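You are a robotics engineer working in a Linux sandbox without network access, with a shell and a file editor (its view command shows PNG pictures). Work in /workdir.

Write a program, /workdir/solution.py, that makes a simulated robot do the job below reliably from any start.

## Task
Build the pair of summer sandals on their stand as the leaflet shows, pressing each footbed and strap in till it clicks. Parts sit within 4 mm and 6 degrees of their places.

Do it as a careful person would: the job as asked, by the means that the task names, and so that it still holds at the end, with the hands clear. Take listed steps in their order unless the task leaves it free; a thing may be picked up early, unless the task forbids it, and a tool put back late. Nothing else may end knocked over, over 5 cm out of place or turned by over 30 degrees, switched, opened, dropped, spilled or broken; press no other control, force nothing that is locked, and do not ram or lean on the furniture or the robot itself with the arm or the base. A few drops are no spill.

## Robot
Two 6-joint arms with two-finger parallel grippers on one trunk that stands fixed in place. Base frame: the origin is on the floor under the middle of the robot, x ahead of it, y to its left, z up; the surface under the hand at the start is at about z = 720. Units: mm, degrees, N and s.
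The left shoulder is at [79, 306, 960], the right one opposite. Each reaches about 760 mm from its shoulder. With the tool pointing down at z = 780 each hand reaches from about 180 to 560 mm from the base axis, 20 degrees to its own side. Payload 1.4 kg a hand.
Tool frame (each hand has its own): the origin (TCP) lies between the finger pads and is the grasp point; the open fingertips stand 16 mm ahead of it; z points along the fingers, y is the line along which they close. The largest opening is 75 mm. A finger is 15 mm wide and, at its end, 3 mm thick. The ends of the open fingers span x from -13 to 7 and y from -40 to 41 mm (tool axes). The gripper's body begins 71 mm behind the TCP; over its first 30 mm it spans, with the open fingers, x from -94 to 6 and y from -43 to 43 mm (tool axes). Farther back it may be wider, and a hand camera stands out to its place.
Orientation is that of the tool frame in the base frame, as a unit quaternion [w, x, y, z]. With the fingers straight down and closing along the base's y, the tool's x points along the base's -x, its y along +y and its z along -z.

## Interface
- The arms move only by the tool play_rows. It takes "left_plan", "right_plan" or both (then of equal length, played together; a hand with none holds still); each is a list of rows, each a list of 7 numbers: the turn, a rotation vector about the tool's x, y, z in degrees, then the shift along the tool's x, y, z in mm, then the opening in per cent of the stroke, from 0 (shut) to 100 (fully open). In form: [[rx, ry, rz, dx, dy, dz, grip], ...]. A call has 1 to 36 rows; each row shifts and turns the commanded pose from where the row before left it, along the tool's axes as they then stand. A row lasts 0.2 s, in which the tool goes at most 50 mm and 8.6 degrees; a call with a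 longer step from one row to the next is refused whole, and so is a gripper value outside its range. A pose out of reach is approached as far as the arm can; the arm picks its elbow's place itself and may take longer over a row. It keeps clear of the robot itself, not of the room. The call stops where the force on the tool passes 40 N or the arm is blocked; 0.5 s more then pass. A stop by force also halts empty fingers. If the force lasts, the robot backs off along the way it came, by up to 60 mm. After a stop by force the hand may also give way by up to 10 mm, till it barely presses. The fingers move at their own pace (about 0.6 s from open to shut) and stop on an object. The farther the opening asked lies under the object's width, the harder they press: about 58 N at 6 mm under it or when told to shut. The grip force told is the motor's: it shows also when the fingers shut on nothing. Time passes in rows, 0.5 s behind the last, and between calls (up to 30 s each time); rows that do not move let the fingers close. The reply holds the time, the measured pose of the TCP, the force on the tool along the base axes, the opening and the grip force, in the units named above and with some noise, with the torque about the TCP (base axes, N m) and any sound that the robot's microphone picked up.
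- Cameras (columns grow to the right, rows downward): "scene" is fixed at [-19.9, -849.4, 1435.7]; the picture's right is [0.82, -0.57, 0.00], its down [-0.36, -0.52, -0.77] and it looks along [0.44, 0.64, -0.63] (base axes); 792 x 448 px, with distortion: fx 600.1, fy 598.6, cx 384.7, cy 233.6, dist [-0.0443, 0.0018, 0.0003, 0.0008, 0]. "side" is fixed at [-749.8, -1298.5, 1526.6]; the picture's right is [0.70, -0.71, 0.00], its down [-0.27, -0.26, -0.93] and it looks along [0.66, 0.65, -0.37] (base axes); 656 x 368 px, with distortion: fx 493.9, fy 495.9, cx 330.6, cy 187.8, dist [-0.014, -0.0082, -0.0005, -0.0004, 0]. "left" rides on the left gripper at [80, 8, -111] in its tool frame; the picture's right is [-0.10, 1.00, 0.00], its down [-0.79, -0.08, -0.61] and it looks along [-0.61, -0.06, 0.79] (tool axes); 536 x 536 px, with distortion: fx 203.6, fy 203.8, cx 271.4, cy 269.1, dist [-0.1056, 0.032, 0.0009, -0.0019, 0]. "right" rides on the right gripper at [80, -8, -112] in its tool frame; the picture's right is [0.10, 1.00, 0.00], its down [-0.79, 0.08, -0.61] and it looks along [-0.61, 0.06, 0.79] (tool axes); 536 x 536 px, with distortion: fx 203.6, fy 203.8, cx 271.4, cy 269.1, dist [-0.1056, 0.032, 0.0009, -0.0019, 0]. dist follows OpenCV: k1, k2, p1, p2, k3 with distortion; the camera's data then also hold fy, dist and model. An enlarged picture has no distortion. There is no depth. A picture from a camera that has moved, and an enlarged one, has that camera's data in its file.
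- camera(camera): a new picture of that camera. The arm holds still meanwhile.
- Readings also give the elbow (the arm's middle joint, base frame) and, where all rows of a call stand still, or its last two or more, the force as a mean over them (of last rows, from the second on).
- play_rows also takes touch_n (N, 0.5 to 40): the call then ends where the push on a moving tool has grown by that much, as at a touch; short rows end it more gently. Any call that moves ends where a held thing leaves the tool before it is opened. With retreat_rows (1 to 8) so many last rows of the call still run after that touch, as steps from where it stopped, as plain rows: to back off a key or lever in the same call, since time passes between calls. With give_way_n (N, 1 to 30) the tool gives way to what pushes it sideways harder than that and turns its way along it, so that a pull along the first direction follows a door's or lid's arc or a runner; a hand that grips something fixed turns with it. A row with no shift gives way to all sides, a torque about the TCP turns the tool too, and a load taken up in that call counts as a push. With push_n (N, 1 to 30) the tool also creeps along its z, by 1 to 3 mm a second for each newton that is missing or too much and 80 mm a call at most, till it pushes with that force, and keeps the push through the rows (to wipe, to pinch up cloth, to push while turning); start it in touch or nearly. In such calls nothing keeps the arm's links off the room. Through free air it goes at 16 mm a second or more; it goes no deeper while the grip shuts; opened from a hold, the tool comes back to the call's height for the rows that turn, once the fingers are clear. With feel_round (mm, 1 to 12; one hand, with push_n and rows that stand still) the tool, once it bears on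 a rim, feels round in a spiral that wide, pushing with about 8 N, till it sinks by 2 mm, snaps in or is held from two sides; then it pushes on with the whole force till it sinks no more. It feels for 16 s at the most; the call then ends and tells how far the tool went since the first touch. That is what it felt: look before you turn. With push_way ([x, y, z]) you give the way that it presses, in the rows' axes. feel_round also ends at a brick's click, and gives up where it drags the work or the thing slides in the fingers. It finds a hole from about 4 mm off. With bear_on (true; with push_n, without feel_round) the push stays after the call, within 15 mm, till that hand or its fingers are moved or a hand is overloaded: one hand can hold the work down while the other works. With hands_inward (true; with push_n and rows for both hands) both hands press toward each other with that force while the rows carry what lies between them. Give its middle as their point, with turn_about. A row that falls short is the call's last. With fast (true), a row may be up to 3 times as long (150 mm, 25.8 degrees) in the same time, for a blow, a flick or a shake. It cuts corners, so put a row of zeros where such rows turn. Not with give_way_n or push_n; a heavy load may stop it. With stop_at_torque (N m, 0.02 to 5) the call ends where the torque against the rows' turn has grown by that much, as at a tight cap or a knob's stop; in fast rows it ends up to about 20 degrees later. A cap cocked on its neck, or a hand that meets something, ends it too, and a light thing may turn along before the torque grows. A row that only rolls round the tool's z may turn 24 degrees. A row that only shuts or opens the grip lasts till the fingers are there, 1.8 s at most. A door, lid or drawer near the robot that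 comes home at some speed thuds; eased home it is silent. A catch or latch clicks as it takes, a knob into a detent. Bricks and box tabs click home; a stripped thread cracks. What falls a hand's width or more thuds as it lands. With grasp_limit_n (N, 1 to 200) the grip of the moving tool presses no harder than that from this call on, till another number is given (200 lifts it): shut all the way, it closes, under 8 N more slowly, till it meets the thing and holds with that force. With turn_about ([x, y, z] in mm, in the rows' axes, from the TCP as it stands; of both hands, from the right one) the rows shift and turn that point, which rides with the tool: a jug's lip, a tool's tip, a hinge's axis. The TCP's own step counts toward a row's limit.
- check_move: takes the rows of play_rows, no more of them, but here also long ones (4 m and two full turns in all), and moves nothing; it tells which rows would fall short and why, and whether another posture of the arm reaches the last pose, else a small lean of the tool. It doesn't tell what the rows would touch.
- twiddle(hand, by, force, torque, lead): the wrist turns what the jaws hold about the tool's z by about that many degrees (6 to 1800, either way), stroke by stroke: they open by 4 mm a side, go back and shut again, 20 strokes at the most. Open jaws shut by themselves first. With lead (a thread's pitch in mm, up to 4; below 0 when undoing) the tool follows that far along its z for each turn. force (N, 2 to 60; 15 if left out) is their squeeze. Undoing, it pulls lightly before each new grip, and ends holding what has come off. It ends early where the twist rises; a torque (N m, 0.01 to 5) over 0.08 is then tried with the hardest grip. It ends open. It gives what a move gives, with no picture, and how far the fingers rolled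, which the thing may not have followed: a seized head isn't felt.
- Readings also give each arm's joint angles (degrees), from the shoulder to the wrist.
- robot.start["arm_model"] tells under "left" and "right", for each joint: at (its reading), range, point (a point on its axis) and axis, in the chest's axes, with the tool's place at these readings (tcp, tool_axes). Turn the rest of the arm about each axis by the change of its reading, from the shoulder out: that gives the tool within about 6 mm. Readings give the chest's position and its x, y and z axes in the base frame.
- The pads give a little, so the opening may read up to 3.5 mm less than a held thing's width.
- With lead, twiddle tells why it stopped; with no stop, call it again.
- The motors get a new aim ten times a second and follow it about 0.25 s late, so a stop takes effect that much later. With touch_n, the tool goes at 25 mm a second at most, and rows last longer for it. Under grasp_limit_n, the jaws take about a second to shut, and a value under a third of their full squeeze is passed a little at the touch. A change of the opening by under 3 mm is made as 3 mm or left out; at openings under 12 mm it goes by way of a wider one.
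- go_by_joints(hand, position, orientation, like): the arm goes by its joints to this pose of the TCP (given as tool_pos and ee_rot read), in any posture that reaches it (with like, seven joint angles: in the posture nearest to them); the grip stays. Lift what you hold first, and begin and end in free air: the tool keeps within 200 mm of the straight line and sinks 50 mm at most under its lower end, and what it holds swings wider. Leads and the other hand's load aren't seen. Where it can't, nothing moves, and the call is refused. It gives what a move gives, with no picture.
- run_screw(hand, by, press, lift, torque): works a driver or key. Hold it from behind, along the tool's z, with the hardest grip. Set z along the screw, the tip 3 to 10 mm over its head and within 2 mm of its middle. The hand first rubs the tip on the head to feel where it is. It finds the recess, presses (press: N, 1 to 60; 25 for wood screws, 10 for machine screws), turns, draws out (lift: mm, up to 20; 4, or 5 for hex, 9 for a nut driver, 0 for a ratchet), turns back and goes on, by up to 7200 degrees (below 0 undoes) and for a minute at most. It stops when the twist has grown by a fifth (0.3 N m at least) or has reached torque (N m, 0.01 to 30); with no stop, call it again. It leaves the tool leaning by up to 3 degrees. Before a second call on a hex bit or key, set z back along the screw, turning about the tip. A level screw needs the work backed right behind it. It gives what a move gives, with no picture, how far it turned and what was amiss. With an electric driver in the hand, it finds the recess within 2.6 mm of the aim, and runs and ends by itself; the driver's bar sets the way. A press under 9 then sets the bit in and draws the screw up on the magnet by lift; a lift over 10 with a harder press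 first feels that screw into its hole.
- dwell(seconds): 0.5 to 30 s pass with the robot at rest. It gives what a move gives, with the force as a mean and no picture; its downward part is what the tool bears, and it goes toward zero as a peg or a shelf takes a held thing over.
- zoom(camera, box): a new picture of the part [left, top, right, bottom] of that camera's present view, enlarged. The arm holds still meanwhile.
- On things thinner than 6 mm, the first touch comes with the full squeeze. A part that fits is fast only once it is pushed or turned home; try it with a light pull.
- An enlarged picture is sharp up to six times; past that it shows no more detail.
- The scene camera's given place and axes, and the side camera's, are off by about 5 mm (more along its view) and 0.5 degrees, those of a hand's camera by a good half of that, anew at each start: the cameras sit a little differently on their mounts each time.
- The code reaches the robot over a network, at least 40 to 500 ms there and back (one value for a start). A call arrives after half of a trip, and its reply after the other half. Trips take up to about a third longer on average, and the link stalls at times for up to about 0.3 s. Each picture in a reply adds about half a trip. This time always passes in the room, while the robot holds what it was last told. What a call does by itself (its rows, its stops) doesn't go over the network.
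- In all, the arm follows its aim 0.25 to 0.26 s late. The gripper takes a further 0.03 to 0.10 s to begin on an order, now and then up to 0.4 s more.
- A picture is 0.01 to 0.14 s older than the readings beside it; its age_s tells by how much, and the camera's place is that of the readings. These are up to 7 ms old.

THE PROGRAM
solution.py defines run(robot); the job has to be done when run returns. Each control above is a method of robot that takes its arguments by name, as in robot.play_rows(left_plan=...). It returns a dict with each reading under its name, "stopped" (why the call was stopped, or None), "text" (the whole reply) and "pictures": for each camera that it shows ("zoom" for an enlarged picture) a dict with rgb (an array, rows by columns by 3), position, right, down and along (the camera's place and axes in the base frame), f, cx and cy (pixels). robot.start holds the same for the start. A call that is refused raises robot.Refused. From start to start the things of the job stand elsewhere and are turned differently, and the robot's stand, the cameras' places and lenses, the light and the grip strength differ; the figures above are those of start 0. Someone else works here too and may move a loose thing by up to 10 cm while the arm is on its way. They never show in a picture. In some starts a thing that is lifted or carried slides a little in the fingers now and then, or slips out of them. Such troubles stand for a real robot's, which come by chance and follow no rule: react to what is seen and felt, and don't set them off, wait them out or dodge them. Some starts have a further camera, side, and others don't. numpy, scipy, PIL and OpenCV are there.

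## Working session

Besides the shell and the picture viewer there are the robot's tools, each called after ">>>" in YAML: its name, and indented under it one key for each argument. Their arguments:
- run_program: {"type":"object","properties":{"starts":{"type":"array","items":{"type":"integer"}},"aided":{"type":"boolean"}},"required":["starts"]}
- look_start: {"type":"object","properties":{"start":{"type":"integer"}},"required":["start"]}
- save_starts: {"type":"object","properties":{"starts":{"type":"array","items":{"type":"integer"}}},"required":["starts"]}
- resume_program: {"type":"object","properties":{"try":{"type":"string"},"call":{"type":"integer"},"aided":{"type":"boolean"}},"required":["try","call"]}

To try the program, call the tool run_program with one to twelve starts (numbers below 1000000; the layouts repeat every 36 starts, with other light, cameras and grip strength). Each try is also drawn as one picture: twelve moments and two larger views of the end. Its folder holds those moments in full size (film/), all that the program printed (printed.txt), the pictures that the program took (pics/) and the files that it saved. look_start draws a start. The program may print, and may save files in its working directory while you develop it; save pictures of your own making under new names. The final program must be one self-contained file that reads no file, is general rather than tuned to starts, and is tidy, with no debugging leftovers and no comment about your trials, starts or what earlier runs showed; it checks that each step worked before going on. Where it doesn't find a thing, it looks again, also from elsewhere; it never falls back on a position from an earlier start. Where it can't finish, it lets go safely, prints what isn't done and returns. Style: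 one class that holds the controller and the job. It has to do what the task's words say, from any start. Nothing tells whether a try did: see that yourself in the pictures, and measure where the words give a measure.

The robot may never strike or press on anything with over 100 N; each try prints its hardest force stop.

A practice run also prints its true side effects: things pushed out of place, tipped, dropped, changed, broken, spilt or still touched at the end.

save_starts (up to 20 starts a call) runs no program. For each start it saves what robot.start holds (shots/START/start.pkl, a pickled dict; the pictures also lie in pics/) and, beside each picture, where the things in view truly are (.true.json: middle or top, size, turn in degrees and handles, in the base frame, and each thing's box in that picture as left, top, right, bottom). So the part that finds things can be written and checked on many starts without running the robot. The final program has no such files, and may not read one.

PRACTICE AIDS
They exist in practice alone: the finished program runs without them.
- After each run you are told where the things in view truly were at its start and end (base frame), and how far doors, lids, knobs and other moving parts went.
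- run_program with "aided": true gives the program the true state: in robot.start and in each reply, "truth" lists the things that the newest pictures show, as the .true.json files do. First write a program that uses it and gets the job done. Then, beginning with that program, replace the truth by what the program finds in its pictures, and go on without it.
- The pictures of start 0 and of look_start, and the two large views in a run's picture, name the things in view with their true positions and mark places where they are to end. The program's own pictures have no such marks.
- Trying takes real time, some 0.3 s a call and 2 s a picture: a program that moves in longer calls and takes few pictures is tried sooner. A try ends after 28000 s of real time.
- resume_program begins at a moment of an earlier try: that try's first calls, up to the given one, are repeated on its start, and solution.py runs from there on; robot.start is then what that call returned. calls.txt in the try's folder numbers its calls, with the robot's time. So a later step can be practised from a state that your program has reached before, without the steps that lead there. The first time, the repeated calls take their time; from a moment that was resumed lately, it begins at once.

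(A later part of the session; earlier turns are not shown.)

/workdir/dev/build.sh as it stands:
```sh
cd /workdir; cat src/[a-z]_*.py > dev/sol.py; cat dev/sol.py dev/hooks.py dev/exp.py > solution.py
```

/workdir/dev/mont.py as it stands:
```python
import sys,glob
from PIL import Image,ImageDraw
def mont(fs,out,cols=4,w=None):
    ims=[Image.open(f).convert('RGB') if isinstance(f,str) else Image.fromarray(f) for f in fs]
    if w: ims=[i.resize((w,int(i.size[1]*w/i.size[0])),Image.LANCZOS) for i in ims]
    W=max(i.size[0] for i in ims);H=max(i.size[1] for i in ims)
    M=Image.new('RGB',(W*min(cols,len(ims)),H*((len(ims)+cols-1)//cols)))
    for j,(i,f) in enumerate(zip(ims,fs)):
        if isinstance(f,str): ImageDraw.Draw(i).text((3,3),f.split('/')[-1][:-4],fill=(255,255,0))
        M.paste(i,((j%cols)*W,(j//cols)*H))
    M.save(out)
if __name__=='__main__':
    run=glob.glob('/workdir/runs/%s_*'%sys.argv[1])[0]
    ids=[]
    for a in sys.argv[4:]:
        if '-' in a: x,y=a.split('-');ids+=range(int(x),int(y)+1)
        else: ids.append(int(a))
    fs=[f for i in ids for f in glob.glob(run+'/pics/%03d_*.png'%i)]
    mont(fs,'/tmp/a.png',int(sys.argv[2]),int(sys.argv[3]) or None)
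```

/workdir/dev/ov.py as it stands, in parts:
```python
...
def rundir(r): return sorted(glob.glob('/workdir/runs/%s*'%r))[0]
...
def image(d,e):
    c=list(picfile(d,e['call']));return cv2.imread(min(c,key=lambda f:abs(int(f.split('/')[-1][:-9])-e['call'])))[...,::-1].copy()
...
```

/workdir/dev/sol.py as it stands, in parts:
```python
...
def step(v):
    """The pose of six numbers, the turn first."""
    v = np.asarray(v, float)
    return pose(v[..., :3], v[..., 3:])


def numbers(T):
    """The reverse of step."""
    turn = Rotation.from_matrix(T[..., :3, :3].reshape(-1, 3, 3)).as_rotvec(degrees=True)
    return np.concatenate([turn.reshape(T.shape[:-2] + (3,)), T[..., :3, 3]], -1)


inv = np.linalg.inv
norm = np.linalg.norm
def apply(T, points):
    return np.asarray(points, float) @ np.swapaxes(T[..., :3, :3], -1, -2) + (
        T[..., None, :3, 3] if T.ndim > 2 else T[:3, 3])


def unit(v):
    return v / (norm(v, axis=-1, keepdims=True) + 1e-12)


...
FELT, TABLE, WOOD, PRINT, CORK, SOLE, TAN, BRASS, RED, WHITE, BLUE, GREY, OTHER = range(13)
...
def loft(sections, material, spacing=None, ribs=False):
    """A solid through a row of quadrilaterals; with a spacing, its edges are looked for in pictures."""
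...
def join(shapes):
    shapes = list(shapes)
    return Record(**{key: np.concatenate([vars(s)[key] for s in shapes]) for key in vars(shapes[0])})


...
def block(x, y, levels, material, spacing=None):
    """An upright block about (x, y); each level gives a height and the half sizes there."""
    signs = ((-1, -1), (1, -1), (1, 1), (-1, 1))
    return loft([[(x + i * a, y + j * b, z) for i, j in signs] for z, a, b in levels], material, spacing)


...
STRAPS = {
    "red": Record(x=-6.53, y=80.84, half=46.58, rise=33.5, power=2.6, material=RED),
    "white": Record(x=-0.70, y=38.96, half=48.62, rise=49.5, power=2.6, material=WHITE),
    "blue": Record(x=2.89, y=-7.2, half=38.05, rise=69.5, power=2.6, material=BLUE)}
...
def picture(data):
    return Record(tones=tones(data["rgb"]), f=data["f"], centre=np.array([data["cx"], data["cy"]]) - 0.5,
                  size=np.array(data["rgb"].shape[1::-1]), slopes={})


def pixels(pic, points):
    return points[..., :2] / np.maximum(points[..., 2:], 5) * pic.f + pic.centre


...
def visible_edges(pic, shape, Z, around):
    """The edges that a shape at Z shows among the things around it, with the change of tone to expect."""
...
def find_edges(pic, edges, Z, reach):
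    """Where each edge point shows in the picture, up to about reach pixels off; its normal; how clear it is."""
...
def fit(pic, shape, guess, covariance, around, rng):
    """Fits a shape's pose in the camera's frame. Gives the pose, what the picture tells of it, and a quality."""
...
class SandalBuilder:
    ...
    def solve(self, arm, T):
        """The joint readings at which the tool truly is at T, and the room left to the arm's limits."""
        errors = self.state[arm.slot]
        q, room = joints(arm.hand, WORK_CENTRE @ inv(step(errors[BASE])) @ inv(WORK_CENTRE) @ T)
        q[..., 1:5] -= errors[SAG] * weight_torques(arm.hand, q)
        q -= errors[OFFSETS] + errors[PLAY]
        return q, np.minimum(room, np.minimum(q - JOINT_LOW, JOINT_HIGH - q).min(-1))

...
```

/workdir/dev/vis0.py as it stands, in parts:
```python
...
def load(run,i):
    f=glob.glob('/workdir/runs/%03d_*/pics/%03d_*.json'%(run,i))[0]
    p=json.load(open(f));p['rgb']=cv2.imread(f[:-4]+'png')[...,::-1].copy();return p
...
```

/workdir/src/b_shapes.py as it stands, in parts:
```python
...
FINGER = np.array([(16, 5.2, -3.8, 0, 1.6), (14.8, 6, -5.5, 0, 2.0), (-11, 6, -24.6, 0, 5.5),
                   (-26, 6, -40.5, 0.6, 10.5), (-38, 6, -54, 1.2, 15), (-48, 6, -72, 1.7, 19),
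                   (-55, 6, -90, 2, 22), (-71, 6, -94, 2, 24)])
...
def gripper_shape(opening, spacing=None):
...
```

```bash
cd /workdir; awk '/TAKE.*strap/{f=1} f' runs/013*/printed.txt | cut -c1-150 | sed 's/  */ /g' | head -125
```

```text
[171] TAKE left red strap w 20 toolz [ 0.5 -0. -0.87] cost 1.0
 [174] fit l:red strap q=0.95 n=71 d= [ 0.25 0.19 0.58 -2.83 1.55 -3.05]
 settle 0.9 after 3
 settle 0.8 after 2
 [184] fit l:red strap q=0.92 n=68 d= [ 1.42 -0.51 0.36 0.34 0.8 1.33]
[184] PUT left red strap opening 19.0 toolz [-0. -0.49 -0.87] cost 0.0 q [ 33.39 54.89 66.16 40.62 65.45 -46.67]
 [187] fit l:red strap q=0.92 n=67 d= [-0.06 -0.2 -0.02 0.1 -0.04 0.14]
 [188] fit l:stand q=0.99 n=53 d= [ 0.07 -0.22 -0.05 2.01 -0.58 1.15]
 [189] fit l:left platform q=0.69 n=95 d= [-0.3 -0.49 0.02 -0.23 -0.76 0.51]
 [192] fit r:red strap q=0.65 n=116 d= [-0.19 0.8 0.14 0.26 -1.58 -1.77]
 [193] fit r:left platform q=0.66 n=71 d= [ 0.26 -0.57 0.28 0.3 -0.14 -1.28]
 settle 0.6 after 2
 [197] fit l:red strap q=0.94 n=61 d= [-0.03 -0.29 -0.05 0.12 -0.1 -0.11]
 [198] fit r:red strap q=0.65 n=88 d= [ 0.01 0.08 -0.03 0.7 -0.17 -0.87]
 settle 1.9 after 6
short by [-0.52 -0.34 0.52 -2.11 1.24 -3.65] 4.174901994765264
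 [206] fit l:red strap q=0.96 n=49 d= [ 0.02 -0.23 -0.01 0.05 -0.03 -0.07]
 [207] fit r:red strap q=0.70 n=66 d= [-0.13 0.09 -0.06 0.93 -0.43 -0.83]
 [213] fit l:red strap q=0.93 n=67 d= [ 0.8 -1.86 -0.16 1.15 0.35 3.09]
seat [ 0.75 -0.96 -0.17 0.6 0.19 3.56]
[213] PRESS red strap ((0, 0, 35.0), 30)
 settle 1.0 after 1
 press 10 [ 0.69 -0.88 -1.24] [ 0.6 -0.2 5.1] 0
 press 20 [ 0.9 -1.17 -2.16] [-1.9 0.6 7. ] 0
 press 30 [ 1.91 -1.66 -3.4 ] [-1. 1.7 9.5] 0
 [222] ['heard: snap'] [[-2.3, 2.5, 12.4]]
 press 40 [ 1.21 -0.85 -4.36] [-2.3 2.5 12.4] 1
 press 50 [ 1.1 -0.64 -5.46] [-3.3 3.7 15.7] 1
 press 60 [ 1.8 -0.54 -6.16] [-4.8 4.1 20.3] 1
 [228] fit l:red strap q=0.87 n=114 d= [-1.09 -1.11 -0.99 1.52 1.75 -1.4 ]
seat [-0.36 -1.82 -1.08 1.53 1.28 1.97]
[('red toe strap', [366.0, -504.0, 739.0], [729.0, 749.0], 90), ('red toe strap', [481.0, -26.0, 775.0], [749.0, 801.0], 0)]
[228] TAKE right red strap w 3.0 toolz [-0.35 -0.44 -0.83] cost 2.4
 [232] fit r:red strap q=0.78 n=112 d= [ 0.61 -0.36 0.29 1.92 -0.42 1.84]
 settle 0.8 after 2
 settle 0.9 after 2
 [241] fit r:red strap q=0.74 n=128 d= [ 1. 0.55 1.05 0.71 -0.45 0.14]
[241] PUT right red strap opening 3.4 toolz [ 0.76 0.52 -0.4 ] cost 4.7 q [ 24.44 46.62 143.61 -75.11 78.55 -109.4 ]
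 [245] fit r:red strap q=0.76 n=127 d= [ 0.01 0.12 0.23 -0.12 0.09 0.31]
 [246] fit r:stand q=0.00 n=0 d= [-0. -0. 0. 0. -0. -0.]
 [247] fit r:right platform q=0.65 n=44 d= [ 0.49 -0.55 0.29 1.39 0.41 -0.13]
 settle 0.7 after 1
 [250] fit r:red strap q=0.78 n=113 d= [ 0.1 -0.01 -0.03 -0.01 0.09 0.07]
 settle 0.6 after 0
 [251] [] stopped in row 5 (right hand): the force on the tool changed by as much as was asked; the commanded pose now l [[0.2, 1.0, 0.8]]
short by [ 0.29 0.12 -0.39 2.73 -4.5 -1.5 ] 5.306182075573133
 [252] fit r:red strap q=0.78 n=109 d= [ 0.17 0.02 -0.02 0. 0.33 0.01]
 [257] fit r:red strap q=0.84 n=109 d= [ 0.6 2.4 1.36 -0.74 0.31 5.31]
seat [ 0.49 2.27 1.28 -0.37 -0.03 5.7 ]
[257] PRESS red strap ((0, 0, 35.0), 30)
 settle 1.2 after 1
 press 10 [-0.34 0.24 -1.4 ] [1.6 0.2 4.9] 0
 press 20 [-0.25 -0.06 -2.06] [-0.6 0.4 9.7] 0
 press 30 [-0.04 -0.05 -2.86] [-1.5 -0.9 12.7] 0
 [265] ['heard: snap'] [[-2.9, -0.6, 15.4]]
 press 40 [-0.83 0.35 -4.25] [-2.9 -0.6 15.4] 1
 press 50 [-0.53 0.35 -4.75] [-3.4 -1.1 20. ] 1
 press 60 [-0.43 0.26 -5.14] [-4.2 0.2 23.4] 1
 [271] fit r:red strap q=0.75 n=99 d= [-1.4 -0.47 0.18 1.81 1.04 -2.37]
seat [-0.82 1.9 1.51 0.67 0.75 3.51]
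[('red toe strap', [482.0, -142.0, 775.0], [749.0, 801.0], 0), ('red toe strap', [481.0, -26.0, 775.0], [749.0, 801.0], 0)]
 [274] fit r:white strap q=0.85 n=107 d= [-0.99 0.06 -0.23 -0.76 -4.66 -3.18]
[274] TAKE left white strap w 20 toolz [-0. -0.26 -0.97] cost 0.2
 [277] fit l:white strap q=0.75 n=73 d= [ 0.45 2.49 0.82 -1.7 -2.46 -0.98]
 settle 0.8 after 1
 settle 1.1 after 3
 [286] fit l:white strap q=0.89 n=65 d= [ 0.6 -1.47 0.32 0.77 0.59 -0.7 ]
[286] PUT left white strap opening 19.0 toolz [-0.01 -0.26 -0.97] cost 0.0 q [ 39.66 52.47 64.37 52.47 77.86 -43.08]
 [289] fit l:white strap q=0.95 n=63 d= [-0.04 -0.37 0.02 0.2 0.02 -0.22]
 [290] fit l:stand q=0.80 n=47 d= [-0.09 0.02 -0.08 -0.23 -0.78 -0.31]
 [291] fit l:left platform q=0.62 n=87 d= [ 0.27 0.24 -0.46 1.49 0.06 0.4 ]
 [293] fit r:white strap q=0.67 n=142 d= [-0.38 -0.3 -0.24 0.15 -0.55 -0.65]
 [294] fit r:left platform q=0.56 n=85 d= [ 0.03 -0.1 -0.03 -0.44 0.54 1.11]
 settle 0.7 after 6
 [302] fit l:white strap q=0.96 n=59 d= [ 0.06 0. 0.01 -0.17 0.09 0.31]
 [303] fit r:white strap q=0.78 n=127 d= [-0.08 0.04 -0.37 1.02 -0.6 -0.65]
 settle 0.5 after 3
short by [-0.39 -0.19 0.17 -0.5 0.36 -3.29] 3.3095280589398044
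 [308] fit l:white strap q=0.98 n=53 d= [ 0.05 -0.08 0.07 -0.35 0.11 0.4 ]
 [309] fit r:white strap q=0.72 n=82 d= [-0.06 0.11 0. 0.41 0.26 0.35]
 [315] fit l:white strap q=0.98 n=73 d= [ 0.59 0.56 0.06 -1.18 1.68 3.93]
seat [ 0.49 0.09 0.02 -0.72 1.04 4.61]
[315] PRESS white strap ((0, 0, 51.0), 30)
 settle 1.0 after 2
 press 10 [ 2.06 -0.09 -3.04] [-2.2 2.5 3.9] 0
 press 20 [ 2.17 -0.49 -3.06] [ 0.6 -0.6 7.6] 0
 [323] ['heard: snap'] [[-2.1, 1.4, 12.2]]
 press 30 [ 1.69 -0.48 -5.27] [-2.1 1.4 12.2] 1
 press 40 [ 1.41 -0.67 -6.17] [-3.4 2.9 14.3] 1
 press 50 [ 1.71 -0.86 -6.87] [-4.2 3.1 19.1] 1
 press 60 [ 0.95 -2.05 -7.61] [-6.2 6. 21.3] 1
 [330] fit l:white strap q=0.86 n=114 d= [-0.74 0.2 0.13 0.75 -0.44 -1.05]
seat [-0.16 0.32 0.16 -0.23 0.84 3.64]
[('white middle strap', [439.0, -21.0, 783.0], [749.0, 818.0], 0), ('white middle strap', [513.0, -606.0, 730.0], [720.0, 740.0], 90)]
NO PLAN white strap
[330] TAKE right blue strap w 20 toolz [-0. -0. -1.] cost 0.0
 [334] fit r:blue strap q=0.92 n=72 d= [ 0.14 2.24 0.72 0.41 -1.99 -5.04]
 settle 0.9 after 1
 settle 0.8 after 3
 [343] fit r:blue strap q=0.87 n=50 d= [-0.73 -0.41 0.42 0.63 -0.59 -0.84]
[343] PUT right blue strap opening 19.0 toolz [-0.03 0.02 -1. ] cost 0.0 q [ 26.88 32.26 96.32 53.58 85.36 -61.33]
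 [346] fit r:blue strap q=0.94 n=53 d= [-0.49 0.83 -0.75 -0.24 -0.86 0.32]
 [347] fit r:stand q=0.72 n=87 d= [-0.06 -0.04 -0.08 2.45 0.14 -0.4 ]
 [348] fit r:right platform q=0.52 n=76 d= [ 0.07 0.04 0.27 -1.15 -0.04 0.08]
 [351] fit l:blue strap q=0.62 n=146 d= [ 0.04 -1.43 -0.09 -1.39 -0.78 2.49]
 [352] fit l:right platform q=0.66 n=82 d= [ 0.2 0.05 -0.06 0.59 -0.26 0.33]
 settle 1.1 after 6
 [360] fit r:blue strap q=0.93 n=52 d= [-0.2 0.3 -0.07 -0.17 -0.13 -0.13]
 [361] fit l:blue strap q=0.62 n=136 d= [ 0.24 -0.36 -0.13 0.21 -0.27 -0.52]
 settle 0.6 after 3
short by [ 0.47 -0.11 -0.19 0.12 -0.45 -4.19] 4.171576214374909
 [366] fit r:blue strap q=0.94 n=53 d= [-0.11 0.3 -0.03 -0.36 -0.07 0.04]
 [367] fit l:blue strap q=0.66 n=103 d= [ 0.14 -0.07 0.11 -0.2 -0.4 -0.04]
 [373] fit r:blue strap q=0.93 n=72 d= [ 1.63 -1.57 0.01 -0.73 0.62 1.51]
seat [ 1.58 -1.36 0.02 -0.51 0.33 2.37]
[373] PRESS blue strap ((0, 0, 71.0), 30)
 settle 0.7 after 1
 press 10 [1.09 0.31 0.09] [-0.5 -0.7 6.7] 0
 [380] ['heard: snap'] [[-1.3, -0.5, 14.6]]
 press 20 [ 0.91 0.62 -1.82] [-1.3 -0.5 14.6] 1
 press 30 [ 1.1 0.21 -2.01] [-1.6 -0.8 18.4] 1
 press 40 [ 1.2 0.41 -2.68] [-2.7 -1.5 23.3] 1
 press 50 [ 1.29 0.41 -3.08] [-4.5 -2.4 27.8] 1
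 press 60 [ 0.25 0.02 -6.66] [-5.6 -1. 32.1] 1
 [388] fit r:blue strap q=0.77 n=113 d= [-0.61 0.38 0.44 0.35 1.89 -1.04]
```

View /workdir/runs/013_start2/film.png

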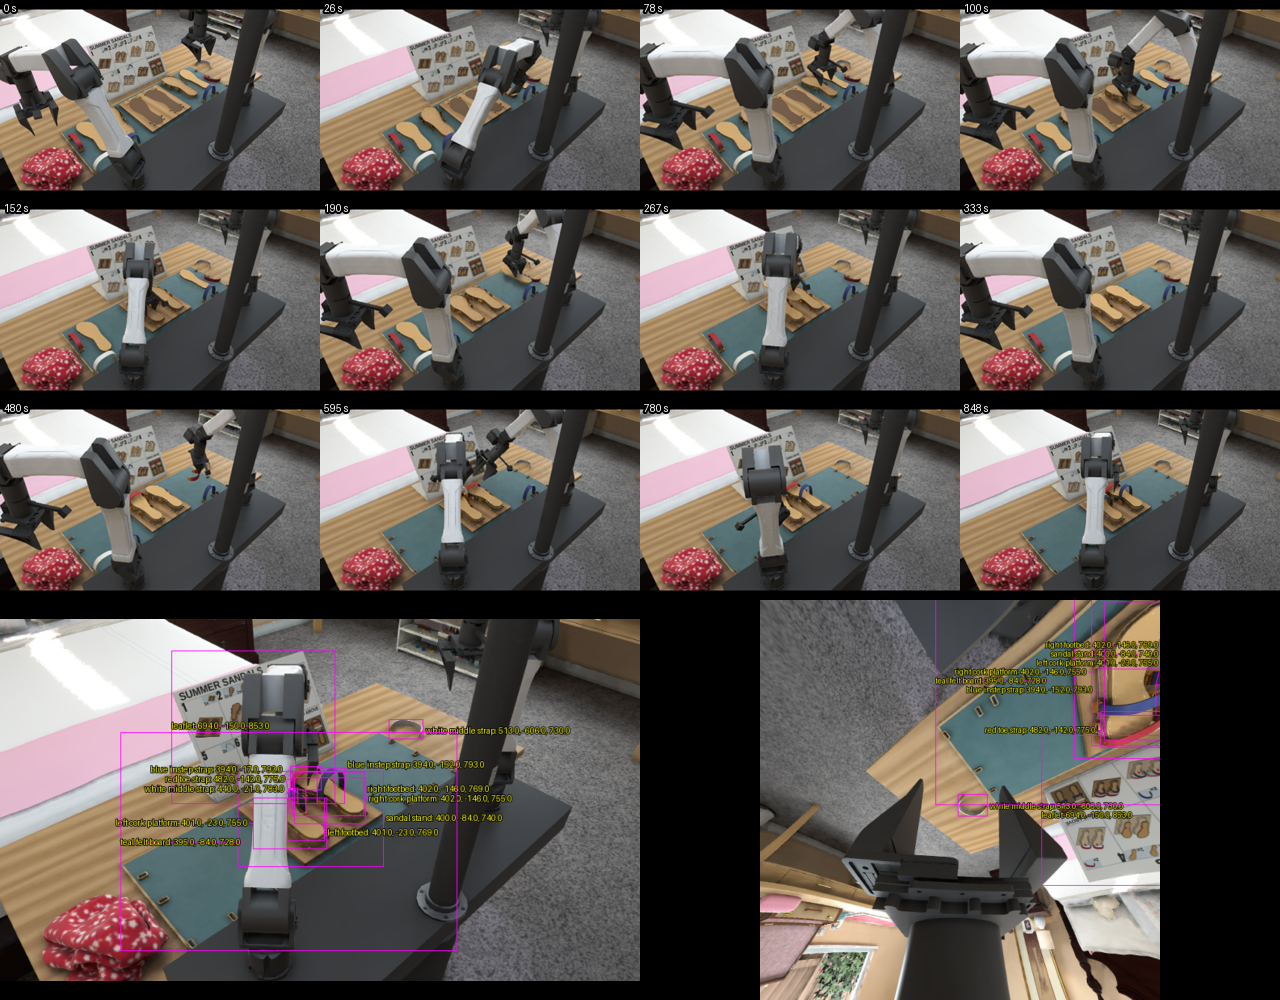

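```bash
cd /workdir
cd dev; python3 ov.py 013 3 520 232 250 257r 198 303 361
```

```text
(no output)
```

View /tmp/a.png

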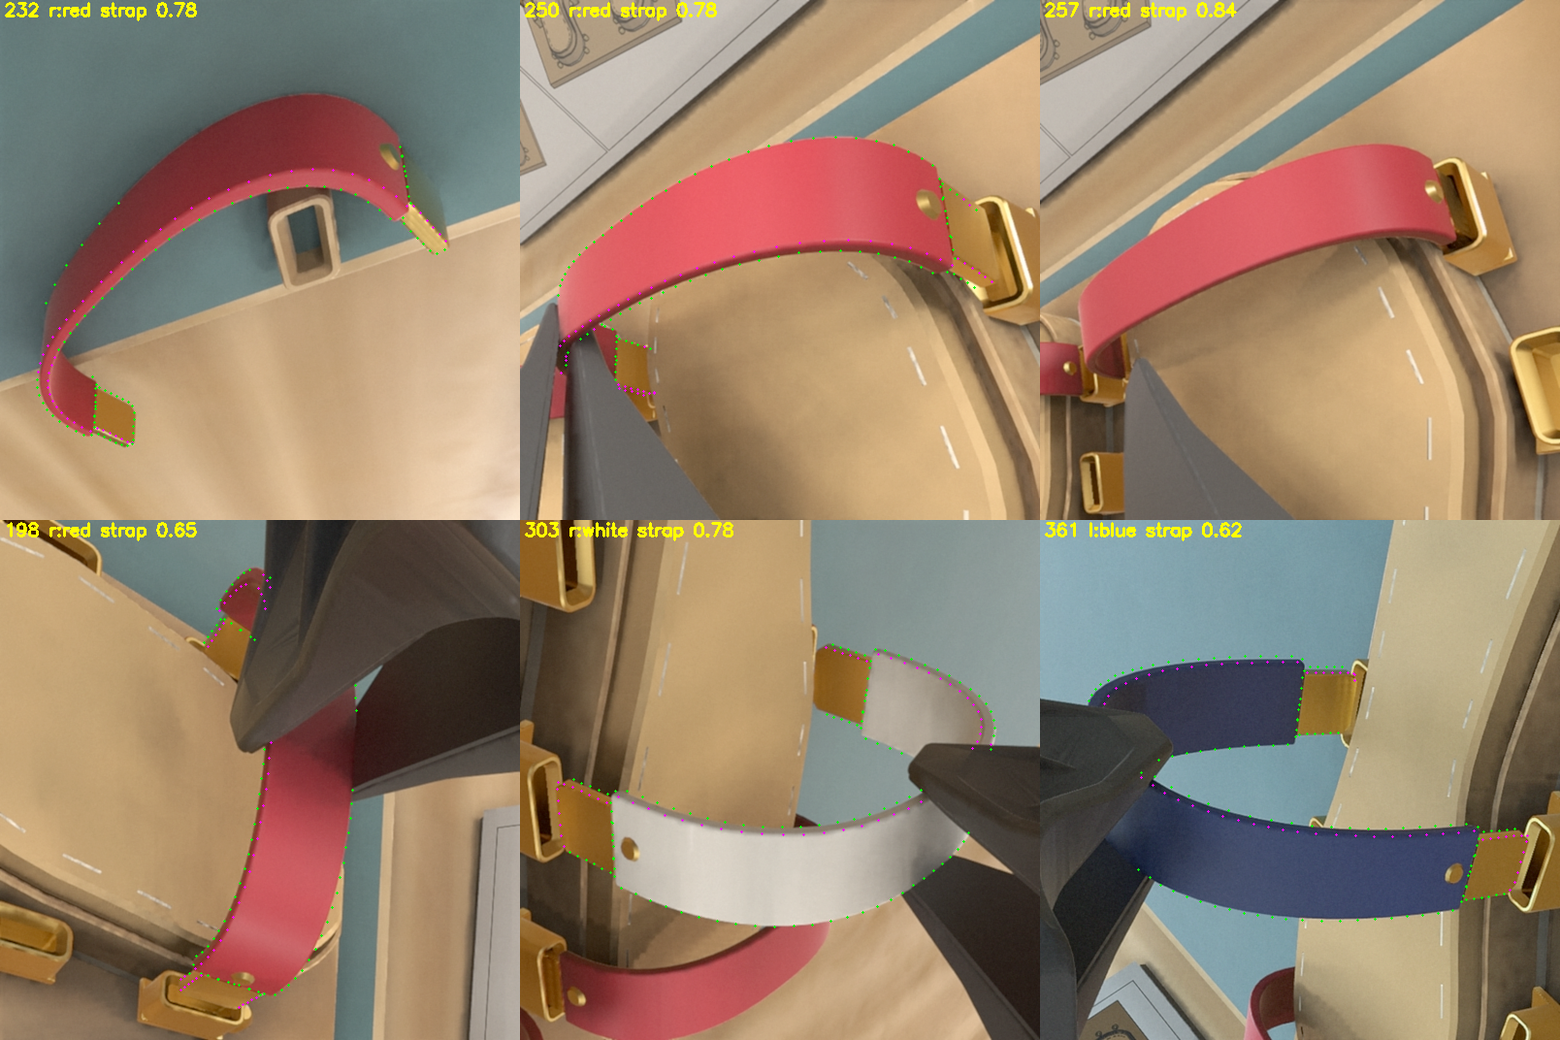

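```bash
cd /workdir/dev; cat > shapefit.py <<'EOF'
import pickle,sys,numpy as np,sol as S,ov
from sol import *
from scipy.spatial import cKDTree
np.set_printoptions(precision=2,suppress=True,linewidth=170)
def views(runs,test):
    out=[]
    for r in runs:
        d=ov.rundir(r)
        for e in pickle.load(open(d+'/fits.pkl','rb')):
            if test(e):
                pic=picture(dict(rgb=ov.image(d,e),**e['cam']))
                a=dict(e['around']);n=len(a['centres']);a={k:(v.astype(float) if v.dtype==np.float32 else v) for k,v in a.items()}
                a.update(points=np.zeros((0,3)),tangents=np.zeros((0,3)),corners=np.zeros((n,8,3)))
                out.append(Record(pic=pic,Z=e['Z'],Z0=e['Z'],around=Record(**a),e=e))
    return out
def shapefit(V,make,p,sd,iters=(3,3,2,2,1.5,1.5),pose_sd=(2,2,2,2,2,2)):
    """make(p,view)->shape"""
    p=np.array(p,float);p0=p.copy();n=len(p);P=np.diag(1/np.square(pose_sd))
    for reach in iters:
        H=np.diag(1/np.square(sd));g=H@(p0-p);keep=[];cache={};qs=[]
        for v in V:
            key=getattr(v,'key',0)
            if key not in cache: cache[key]=[make(p+1e-4*d,v) for d in np.eye(n+1,n,-1)]
            sh=cache[key]
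            ed=visible_edges(v.pic,sh[0],v.Z,v.around)
            if len(ed.points)<10: keep.append(None);continue
            idx=cKDTree(sh[0].points).query(ed.points)[1]
            found,nor,clear=find_edges(v.pic,ed,v.Z,reach)
            noise=np.hypot(.5,.2*v.pic.f/apply(v.Z,ed.points)[:,2])
            m=((pixels(v.pic,apply(v.Z@step(1e-3*np.eye(7,6,-1)),ed.points))-found)*nor).sum(-1)
            miss=m[0]/noise;Jz=(m[1:]-m[0])/1e-3/noise
            Jp=np.array([(((pixels(v.pic,apply(v.Z,s.points[idx]))-found)*nor).sum(-1)-m[0])/1e-4/noise if len(s.points)==len(sh[0].points) else 0*miss for s in sh[1:]])
            w=ed.weights*clear/(1+(miss*2/reach)**2)**2*.3
            A=(Jz*w)@Jz.T+P;B=(Jz*w)@Jp.T;gz=-(Jz*w)@miss-P@numbers(inv(v.Z0)@v.Z)
            H=H+(Jp*w)@Jp.T-B.T@inv(A)@B;g=g-(Jp*w)@miss-B.T@inv(A)@gz;keep.append((A,B,gz))
            v.q=(ed.weights*clear*np.exp(-.5*(miss/1.5)**2)).sum()/ed.weights.sum();qs.append(v.q)
            v.ed,v.miss,v.clear,v.idx=ed,miss,clear,idx
        dp=np.linalg.solve(H,g);p=p+dp
        for v,k in zip(V,keep):
            if k: v.Z=v.Z@step(np.linalg.solve(k[0],k[2]-k[1]@dp))
        print('q %.3f'%np.mean(qs),p)
    print('sd     ',np.sqrt(np.diag(inv(H))))
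    return p
EOF
cat > sf1.py <<'EOF'
from shapefit import *
runs=sys.argv[1:]
def make(p,v):
    half,rise,pw,pw2,wall,width,tang,tw,tt,th,edge=p
    a=np.linspace(0,np.pi,25)
    a=a+0.0
    ang=np.linspace(0,np.pi,2001)
    line=np.c_[half*np.sign(np.cos(ang))*np.abs(np.cos(ang))**(2/pw),0*ang,rise*np.abs(np.sin(ang))**(2/pw2)]
    L=np.r_[0,np.cumsum(norm(np.diff(line,axis=0),axis=1))];s=np.linspace(0,L[-1],25)
    nor=np.cross((0,1,0),unit(np.gradient(line,axis=0)))
    line=np.stack([np.interp(s,L,c) for c in line.T],1);nor=unit(np.stack([np.interp(s,L,c) for c in nor.T],1));nor[0]=(1,0,0);nor[-1]=(-1,0,0)
    sec=[line+nor*i*wall/2+(0,j*width/2,0) for i,j in((1,1),(1,-1),(-1,-1),(-1,1))]
    lv=[(-tang,tt-edge,tw-edge),(1.2-tang,tt,tw),(0,tt,tw)]
    return join([loft(np.stack(sec,1),st.material,4,ribs=True)]+[block(e*th,0,lv,BRASS,2.5) for e in(1,-1)])
for c,st in STRAPS.items():
    V=views(runs,lambda e:c in e['name'] and e['q']>.55);print(c,len(V),st.half)
    shapefit(V,make,[st.half,st.rise+2,2.4,2.4,3,20,14,7.6,1.4,st.half,.6],[1,3,.5,.5,.5,.5,3,1,.5,.02,.5],(4,4,3,2,2,1.5,1.5,1.5))
EOF
sh build.sh; time python3 sf1.py 013
```

```text
red 18 46.58
q 0.600 [46.56 34.73  2.24  2.59  2.87 19.86 14.03  7.54  1.43 46.58  0.62]
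q 0.745 [46.58 33.96  2.34  2.62  2.76 19.74 14.02  7.48  1.43 46.59  0.62]
q 0.836 [46.6  33.67  2.42  2.59  2.69 19.72 14.11  7.45  1.43 46.59  0.65]
q 0.863 [46.62 33.62  2.45  2.58  2.66 19.76 14.08  7.46  1.42 46.59  0.64]
q 0.864 [46.63 33.58  2.47  2.58  2.64 19.78 14.04  7.47  1.41 46.59  0.64]
q 0.865 [46.64 33.59  2.47  2.58  2.63 19.82 13.99  7.48  1.4  46.58  0.61]
q 0.862 [46.65 33.56  2.48  2.58  2.63 19.84 13.95  7.48  1.4  46.58  0.61]
q 0.861 [46.66 33.54  2.49  2.57  2.63 19.85 13.92  7.49  1.41 46.58  0.61]
sd      [0.06 0.17 0.07 0.06 0.07 0.08 0.55 0.06 0.05 0.02 0.48]
white 11 48.62
q 0.759 [48.63 51.37  2.26  2.61  2.8  19.92 14.29  7.45  1.43 48.62  0.64]
q 0.825 [48.64 50.93  2.38  2.61  2.71 19.89 14.6   7.39  1.41 48.62  0.54]
q 0.863 [48.65 50.67  2.48  2.57  2.64 19.89 14.87  7.35  1.39 48.62  0.44]
q 0.884 [48.65 50.53  2.53  2.55  2.58 19.91 14.99  7.33  1.37 48.62  0.41]
q 0.889 [48.65 50.46  2.56  2.54  2.55 19.92 15.11  7.31  1.35 48.62  0.41]
q 0.891 [48.65 50.42  2.56  2.53  2.53 19.94 15.22  7.3   1.34 48.62  0.45]
q 0.888 [48.65 50.4   2.56  2.53  2.52 19.95 15.26  7.3   1.33 48.62  0.46]
q 0.888 [48.65 50.39  2.57  2.53  2.52 19.95 15.28  7.29  1.33 48.62  0.48]
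sd      [0.08 0.25 0.08 0.08 0.11 0.07 0.45 0.07 0.08 0.02 0.31]
blue 20 38.05
q 0.758 [38.05 71.06  2.51  2.49  2.63 19.79 14.18  7.53  1.35 38.05  0.46]
q 0.852 [38.07 70.96  2.56  2.51  2.45 19.73 14.54  7.48  1.28 38.05  0.36]
q 0.878 [38.08 70.96  2.58  2.5   2.4  19.71 14.69  7.44  1.26 38.05  0.23]
q 0.894 [38.08 70.98  2.58  2.5   2.35 19.72 14.79  7.42  1.24 38.05  0.22]
q 0.897 [38.08 70.99  2.58  2.49  2.32 19.73 15.04  7.4   1.22 38.05  0.24]
q 0.900 [38.08 71.01  2.58  2.49  2.29 19.75 15.49  7.38  1.2  38.05  0.38]
q 0.900 [38.09 71.01  2.59  2.49  2.27 19.76 15.52  7.37  1.19 38.05  0.36]
q 0.900 [38.09 71.01  2.59  2.48  2.25 19.76 15.56  7.37  1.19 38.05  0.37]
sd      [0.07 0.32 0.09 0.08 0.1  0.06 0.62 0.06 0.08 0.02 0.37]
real	0m7.682s
user	0m12.936s
sys	0m0.276s
```

```bash
cd /workdir/dev; sed -i 's/\[st.half,st.rise+2,2.4,2.4,3,20,14,7.6,1.4,st.half,.6\],\[1,3,.5,.5,.5,.5,3,1,.5,.02,.5\],(4,4,3,2,2,1.5,1.5,1.5)/[st.half,st.rise+.7,2.5,2.5,2.6,19.85,17,7.45,1.35,st.half,.6],[.02,3,.01,.01,.5,.5,3,1,.5,.02,.5],(3,2,2,1.5,1.5,1.5)/' sf1.py; python3 sf1.py 013 | grep -v "^sd" | awk 'NR%7==1||NR%7==0'
cat > sf2.py <<'EOF'
from shapefit import *
import glob
V=[]
for d in sorted(glob.glob('/workdir/runs/009_*')):
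    L=pickle.load(open(d+'/log.pkl','rb'))
    print(d,len(L),[ (k,type(v).__name__) for k,v in L[0].items()] if isinstance(L[0],dict) else type(L[0]));break
print(L[0].get('tag'),[ (l.get('tag'),l.get('hand')) for l in L])
EOF
python3 sf2.py; cat cap.py | head -70
```

```text
red 18 46.58
q 0.872 [46.58 33.51  2.5   2.5   2.67 19.86 17.3   7.46  1.39 46.58  0.64]
white 11 48.62
q 0.893 [48.62 50.3   2.5   2.5   2.64 19.96 16.98  7.27  1.36 48.62  0.58]
blue 20 38.05
q 0.899 [38.05 71.25  2.5   2.5   2.24 19.77 17.37  7.42  1.17 38.05  0.67]
/workdir/runs/009_start0 3 <class 'list'>
from kin import *
def proj(p,P):
    Rm=np.array([p['right'],p['down'],p['along']],float);c=(np.asarray(P,float)-p['position'])@Rm.T
    x=c[...,0]/c[...,2];y=c[...,1]/c[...,2]
    if 'dist' in p:
        k1,k2,p1,p2,_=p['dist'];r=x*x+y*y;g=1+k1*r+k2*r*r
        x,y=x*g+2*p1*x*y+p2*(r+2*x*x),y*g+p1*(r+2*y*y)+2*p2*x*y
    return np.stack([p['f']*x+p['cx'],p.get('fy',p['f'])*y+p['cy']],-1)
class Cap:
    def __init__(s,robot):
        s.robot=robot;s.r=robot.start;s.C={h:tool(s.r,h) for h in SIDE};s.g={h:100 for h in SIDE}
        s.cam={k:v for k,v in robot.start.get('pictures',{}).items()}
        s.mount={}
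        for h in SIDE:
            if h in s.cam:
                p=s.cam[h];s.mount[h]=inv(s.C[h])@pose(np.array([p['right'],p['down'],p['along']]).T,p['position'])
    def go(s,h,T,g=None,**kw):
        q,m=ik(h,T)
        if m<0 or (q<LO).any() or (q>HI).any(): print('unreach',h,T[:3,3],q,m);return False
        if g is not None: s.g[h]=g
        R=rows(s.C[h],T,s.g[h])
        for i in range(0,len(R),36): s.r=s.robot.play_rows(**{h+'_plan':R[i:i+36]},**kw)
        s.C[h]=T
        if s.r['stopped']: print('stopped',s.r['stopped'])
        return True
    def view(s,cam):
        p=dict(s.cam[cam])
        if cam in SIDE:
            M=tool(s.r,cam)@s.mount[cam];p.update(position=M[:3,3],right=M[:3,0],down=M[:3,1],along=M[:3,2])
        return p
    def zoom(s,cam,c,half):
        half=np.ones(3)*half
        P=np.array(c)+np.array([[i,j,k] for i in(-1,1) for j in(-1,1) for k in(-1,1)])*half
        u=proj(s.view(cam),P);H,W=s.cam[cam]['rgb'].shape[:2]
        b=[max(0,u[:,0].min()),max(0,u[:,1].min()),min(W,u[:,0].max()),min(H,u[:,1].max())]
        try: return s.robot.zoom(camera=cam,box=[int(v) for v in b])['pictures']['zoom']
        except s.robot.Refused as e: print('refused',e)
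    def viewpose(s,h,campos,target,ang=0,zmin=800):
        """tool pose with the camera at campos and target seen `ang` degrees forward of tool z"""
        campos=np.array(campos,float);d=np.array(target)-campos;d/=np.linalg.norm(d)
        best=None;q0=ik(h,s.C[h])[0]
        for side in (0,-15,15,-30,30):
          for a in (ang,ang+8,ang-6):
            u=np.array([-np.sin(np.radians(a)),np.sin(np.radians(side)),1.]);u[2]=np.sqrt(1-u[0]**2-u[1]**2)
            for spin in range(-180,180,10):
                ax=np.cross(DOWN@u,d);n=np.linalg.norm(ax)
                R=rot(d*spin)@rot(ax/max(n,1e-9)*np.degrees(np.arctan2(n,DOWN@u@d)))@DOWN
                T=pose(R,campos-R@s.mount[h][:3,3]);q,m=ik(h,T)
                if m<8 or (q<LO+4).any() or (q>HI-4).any() or T[2,3]<zmin or T[0,3]>600 or abs(q[4]-90)>50 or R[2,2]>-0.4: continue
                cost=abs(side)*3+abs(a-ang)*3+abs(q[5])*.3+abs(q[4]-90)
                if best is None or cost<best[0]: best=(cost,T)
        if best is None: print('noview',campos,target)
    def goj(s,h,T):
        q0=ik(h,s.C[h])[0];q1=ik(h,T)[0]
        n=int(np.abs(q1-q0).max()/4)+1
        P=[fk(h,q0+(q1-q0)*i/n) for i in range(n+1)];P[0]=s.C[h]
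        lift=max(0,835-min(p[2,3] for p in P[1:-1])) if n>2 else 0
        R=[]
        for a,b in zip(P,P[1:]): R+=rows(a,b,s.g[h])
        for i in range(0,len(R),36): s.r=s.robot.play_rows(**{h+'_plan':R[i:i+36]})
        s.C[h]=T
        if s.r['stopped']: print('stopped',s.r['stopped'])Traceback (most recent call last):
  File "/workdir/dev/sf2.py", line 7, in <module>
    print(L[0].get('tag'),[ (l.get('tag'),l.get('hand')) for l in L])
          ^^^^^^^^
AttributeError: 'list' object has no attribute 'get'
```

```bash
cd /workdir/dev; python3 - <<'EOF'
import pickle,glob
L=pickle.load(open('/workdir/runs/009_start0/log.pkl','rb'))
print([type(x) for x in L],[len(x) for x in L])
for x in L:
    e=x[0] if isinstance(x,list) else x
    print([ (k,str(v)[:40]) for k,v in e.items()] if isinstance(e,dict) else str(e)[:200])
print([(e['tag'],e.get('hand'),e.get('h')) for e in L[0]])
EOF
```

```text
[<class 'list'>, <class 'dict'>, <class 'list'>] [19, 2, 13]
[('cam', 'left'), ('tag', 'own'), ('pic', "{'position': array([273.2,  60.1, 941.2]"), ('r', "{'stopped': None, 't': 5.1, 'left_tool_p")]
[('left', '[[-9.77734965e-02 -7.87649182e-01 -6.082'), ('right', '[[ 9.72954582e-02 -7.86805399e-01 -6.094')]
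[('name', 'sandal stand'), ('centre', '[443.0, -98.0, 740.0]'), ('size', '[262.0, 262.0, 23.0]'), ('yaw', '-91.0'), ('tilt', '0'), ('foot_top_z', '[729.0, 752.0]')]
[('own', None, None), ('tip', None, None), ('tip', None, None), ('own', None, None), ('own', None, None), ('own', None, None), ('tip', None, None), ('own', None, None), ('tip', None, None), ('tip', None, None), ('own', None, None), ('own', None, None), ('own', None, None), ('tip', None, None), ('other', None, None), ('other', None, None), ('other', None, None), ('other', None, None), ('other', None, None)]
```

```bash
cd /workdir/dev; cat > sf2.py <<'EOF'
from shapefit import *
import glob,cv2
from mont import mont
V=[];rng=np.random.default_rng(0)
nothing = block(0, 0, [(-20, 1, 1), (-10, 1, 1)], OTHER)
for d in sorted(glob.glob('/workdir/runs/009_*')):
    L,M,_=pickle.load(open(d+'/log.pkl','rb'))
    for e in L:
        if e['tag']=='own':
            h=e['cam'];op=e['r'][h+'_opening']
            if op<40: continue
            pic=picture(e['pic']);g=inv(M[h]);A=np.zeros((6,6))
            sl=numbers(inv(g)@inv(M[h]@step(1e-3*np.eye(6)))).T/1e-3
            cov=sl@np.diag(np.square([.35,.35,.35,3,3,5]))@sl.T*1.5
            r=fit(pic,gripper_shape(op,1.5),g,cov,nothing,rng)
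            V.append(Record(pic=pic,Z=r.Z,Z0=g,around=nothing,key=round(op),op=round(op),rgb=e['pic']['rgb'],h=h,d=d,M=M[h]))
print(len(V))
def make(p,v):
    F=np.array([(16+p[0],p[1],p[2],p[3],p[4]),(p[5],p[6],p[7],p[3],p[8]),(-11,p[9],p[10],p[11],p[12]),(-26,p[13],p[14],p[15],p[16]),*FINGER[4:]])
    old=S.FINGER;S.FINGER=F;s=gripper_shape(v.op,1.5);S.FINGER=old;return s
p=shapefit(V,make,[0,5.2,-3.8,0,1.6,14.8,6,-5.5,2,6,-24.6,0,5.5,6,-40.5,.6,10.5],[.05,1,1,.05,1,1,.3,1,1,1,2,1,2,1,2,1,2],(4,3,3,2,2,2,1.5,1.5),pose_sd=(.35,.35,.35,4,3,4))
D=np.array([numbers(inv(v.M)@inv(v.Z)) for v in V]);print(D.mean(0),D.std(0))
for v,x in list(zip(V,D))[:10]: print(v.d[-7:],v.h,v.op,x,round(v.q,2))
ims=[]
for v in V[:2]+V[8:10]:
    im=((v.rgb/255.)**.6*255).astype(np.uint8)
    for u in pixels(v.pic,apply(v.Z,v.ed.points)): cv2.circle(im,tuple(np.round(u).astype(int).tolist()),1,(0,255,0),-1)
    ims.append(im)
mont(ims,'/tmp/a.png',2,750)
EOF
python3 sf2.py
```

```text
24
q 0.623 [ -0.     5.88  -3.37   0.     1.48  14.97   5.92  -5.52   2.17   6.48 -26.43   0.1    6.2    6.79 -39.82   0.97  11.15]
q 0.775 [ -0.01   5.86  -3.42   0.01   1.58  14.81   5.88  -6.12   2.64   6.66 -27.18   0.28   6.61   7.14 -39.66   1.14  11.62]
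q 0.840 [ -0.01   5.95  -3.44   0.01   1.94  15.01   5.88  -6.34   2.88   6.67 -27.85   0.44   6.89   7.14 -40.23   1.31  12.17]
q 0.874 [ -0.01   5.95  -3.6   -0.     2.14  15.11   5.92  -6.4    2.94   6.65 -28.11   0.51   7.02   7.02 -40.78   1.43  12.54]
q 0.881 [ -0.01   5.98  -3.63  -0.     2.22  15.14   5.94  -6.47   2.97   6.65 -28.23   0.54   7.07   6.94 -41.14   1.5   12.77]
q 0.883 [ -0.01   6.01  -3.64  -0.01   2.25  15.14   5.95  -6.52   2.99   6.65 -28.29   0.56   7.1    6.89 -41.38   1.54  12.91]
q 0.886 [ -0.01   6.    -3.65  -0.01   2.18  15.19   5.95  -6.5    2.98   6.65 -28.24   0.56   7.1    6.86 -41.45   1.55  12.94]
q 0.885 [ -0.01   6.    -3.66  -0.01   2.13  15.21   5.95  -6.49   2.97   6.65 -28.21   0.56   7.1    6.85 -41.48   1.55  12.95]
sd      [0.05 0.3  0.94 0.05 0.63 0.64 0.25 0.57 0.15 0.34 0.67 0.13 0.22 0.37 0.8  0.16 0.35]
[-0.   -0.02  0.07 -1.06 -0.46  0.22] [0.05 0.04 0.1  1.68 1.96 2.76]
_start0 left 75 [-0.06  0.02  0.12 -0.39  2.93 -0.66] 0.62
_start0 left 49 [ 0.01  0.01  0.07 -0.34  2.83  0.63] 0.73
_start0 right 75 [-0.05  0.    0.12 -4.09  2.11  3.99] 0.89
_start0 right 49 [ 0.04 -0.   -0.04 -4.47  1.81  6.68] 0.64
start12 left 75 [-0.09  0.03  0.18 -2.57  0.21  2.97] 0.96
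start12 left 49 [-0.01  0.08  0.19 -2.68  0.41  3.02] 0.96
start12 right 75 [ 0.04 -0.02  0.13 -1.64 -4.01 -4.05] 0.94
start12 right 49 [ 0.07 -0.03  0.08 -1.58 -3.93 -3.82] 0.91
start13 left 75 [-0.06 -0.03  0.08 -0.27  1.11 -1.09] 0.93
start13 left 49 [ 0.   -0.04  0.11 -0.21  1.2  -0.87] 0.96
```

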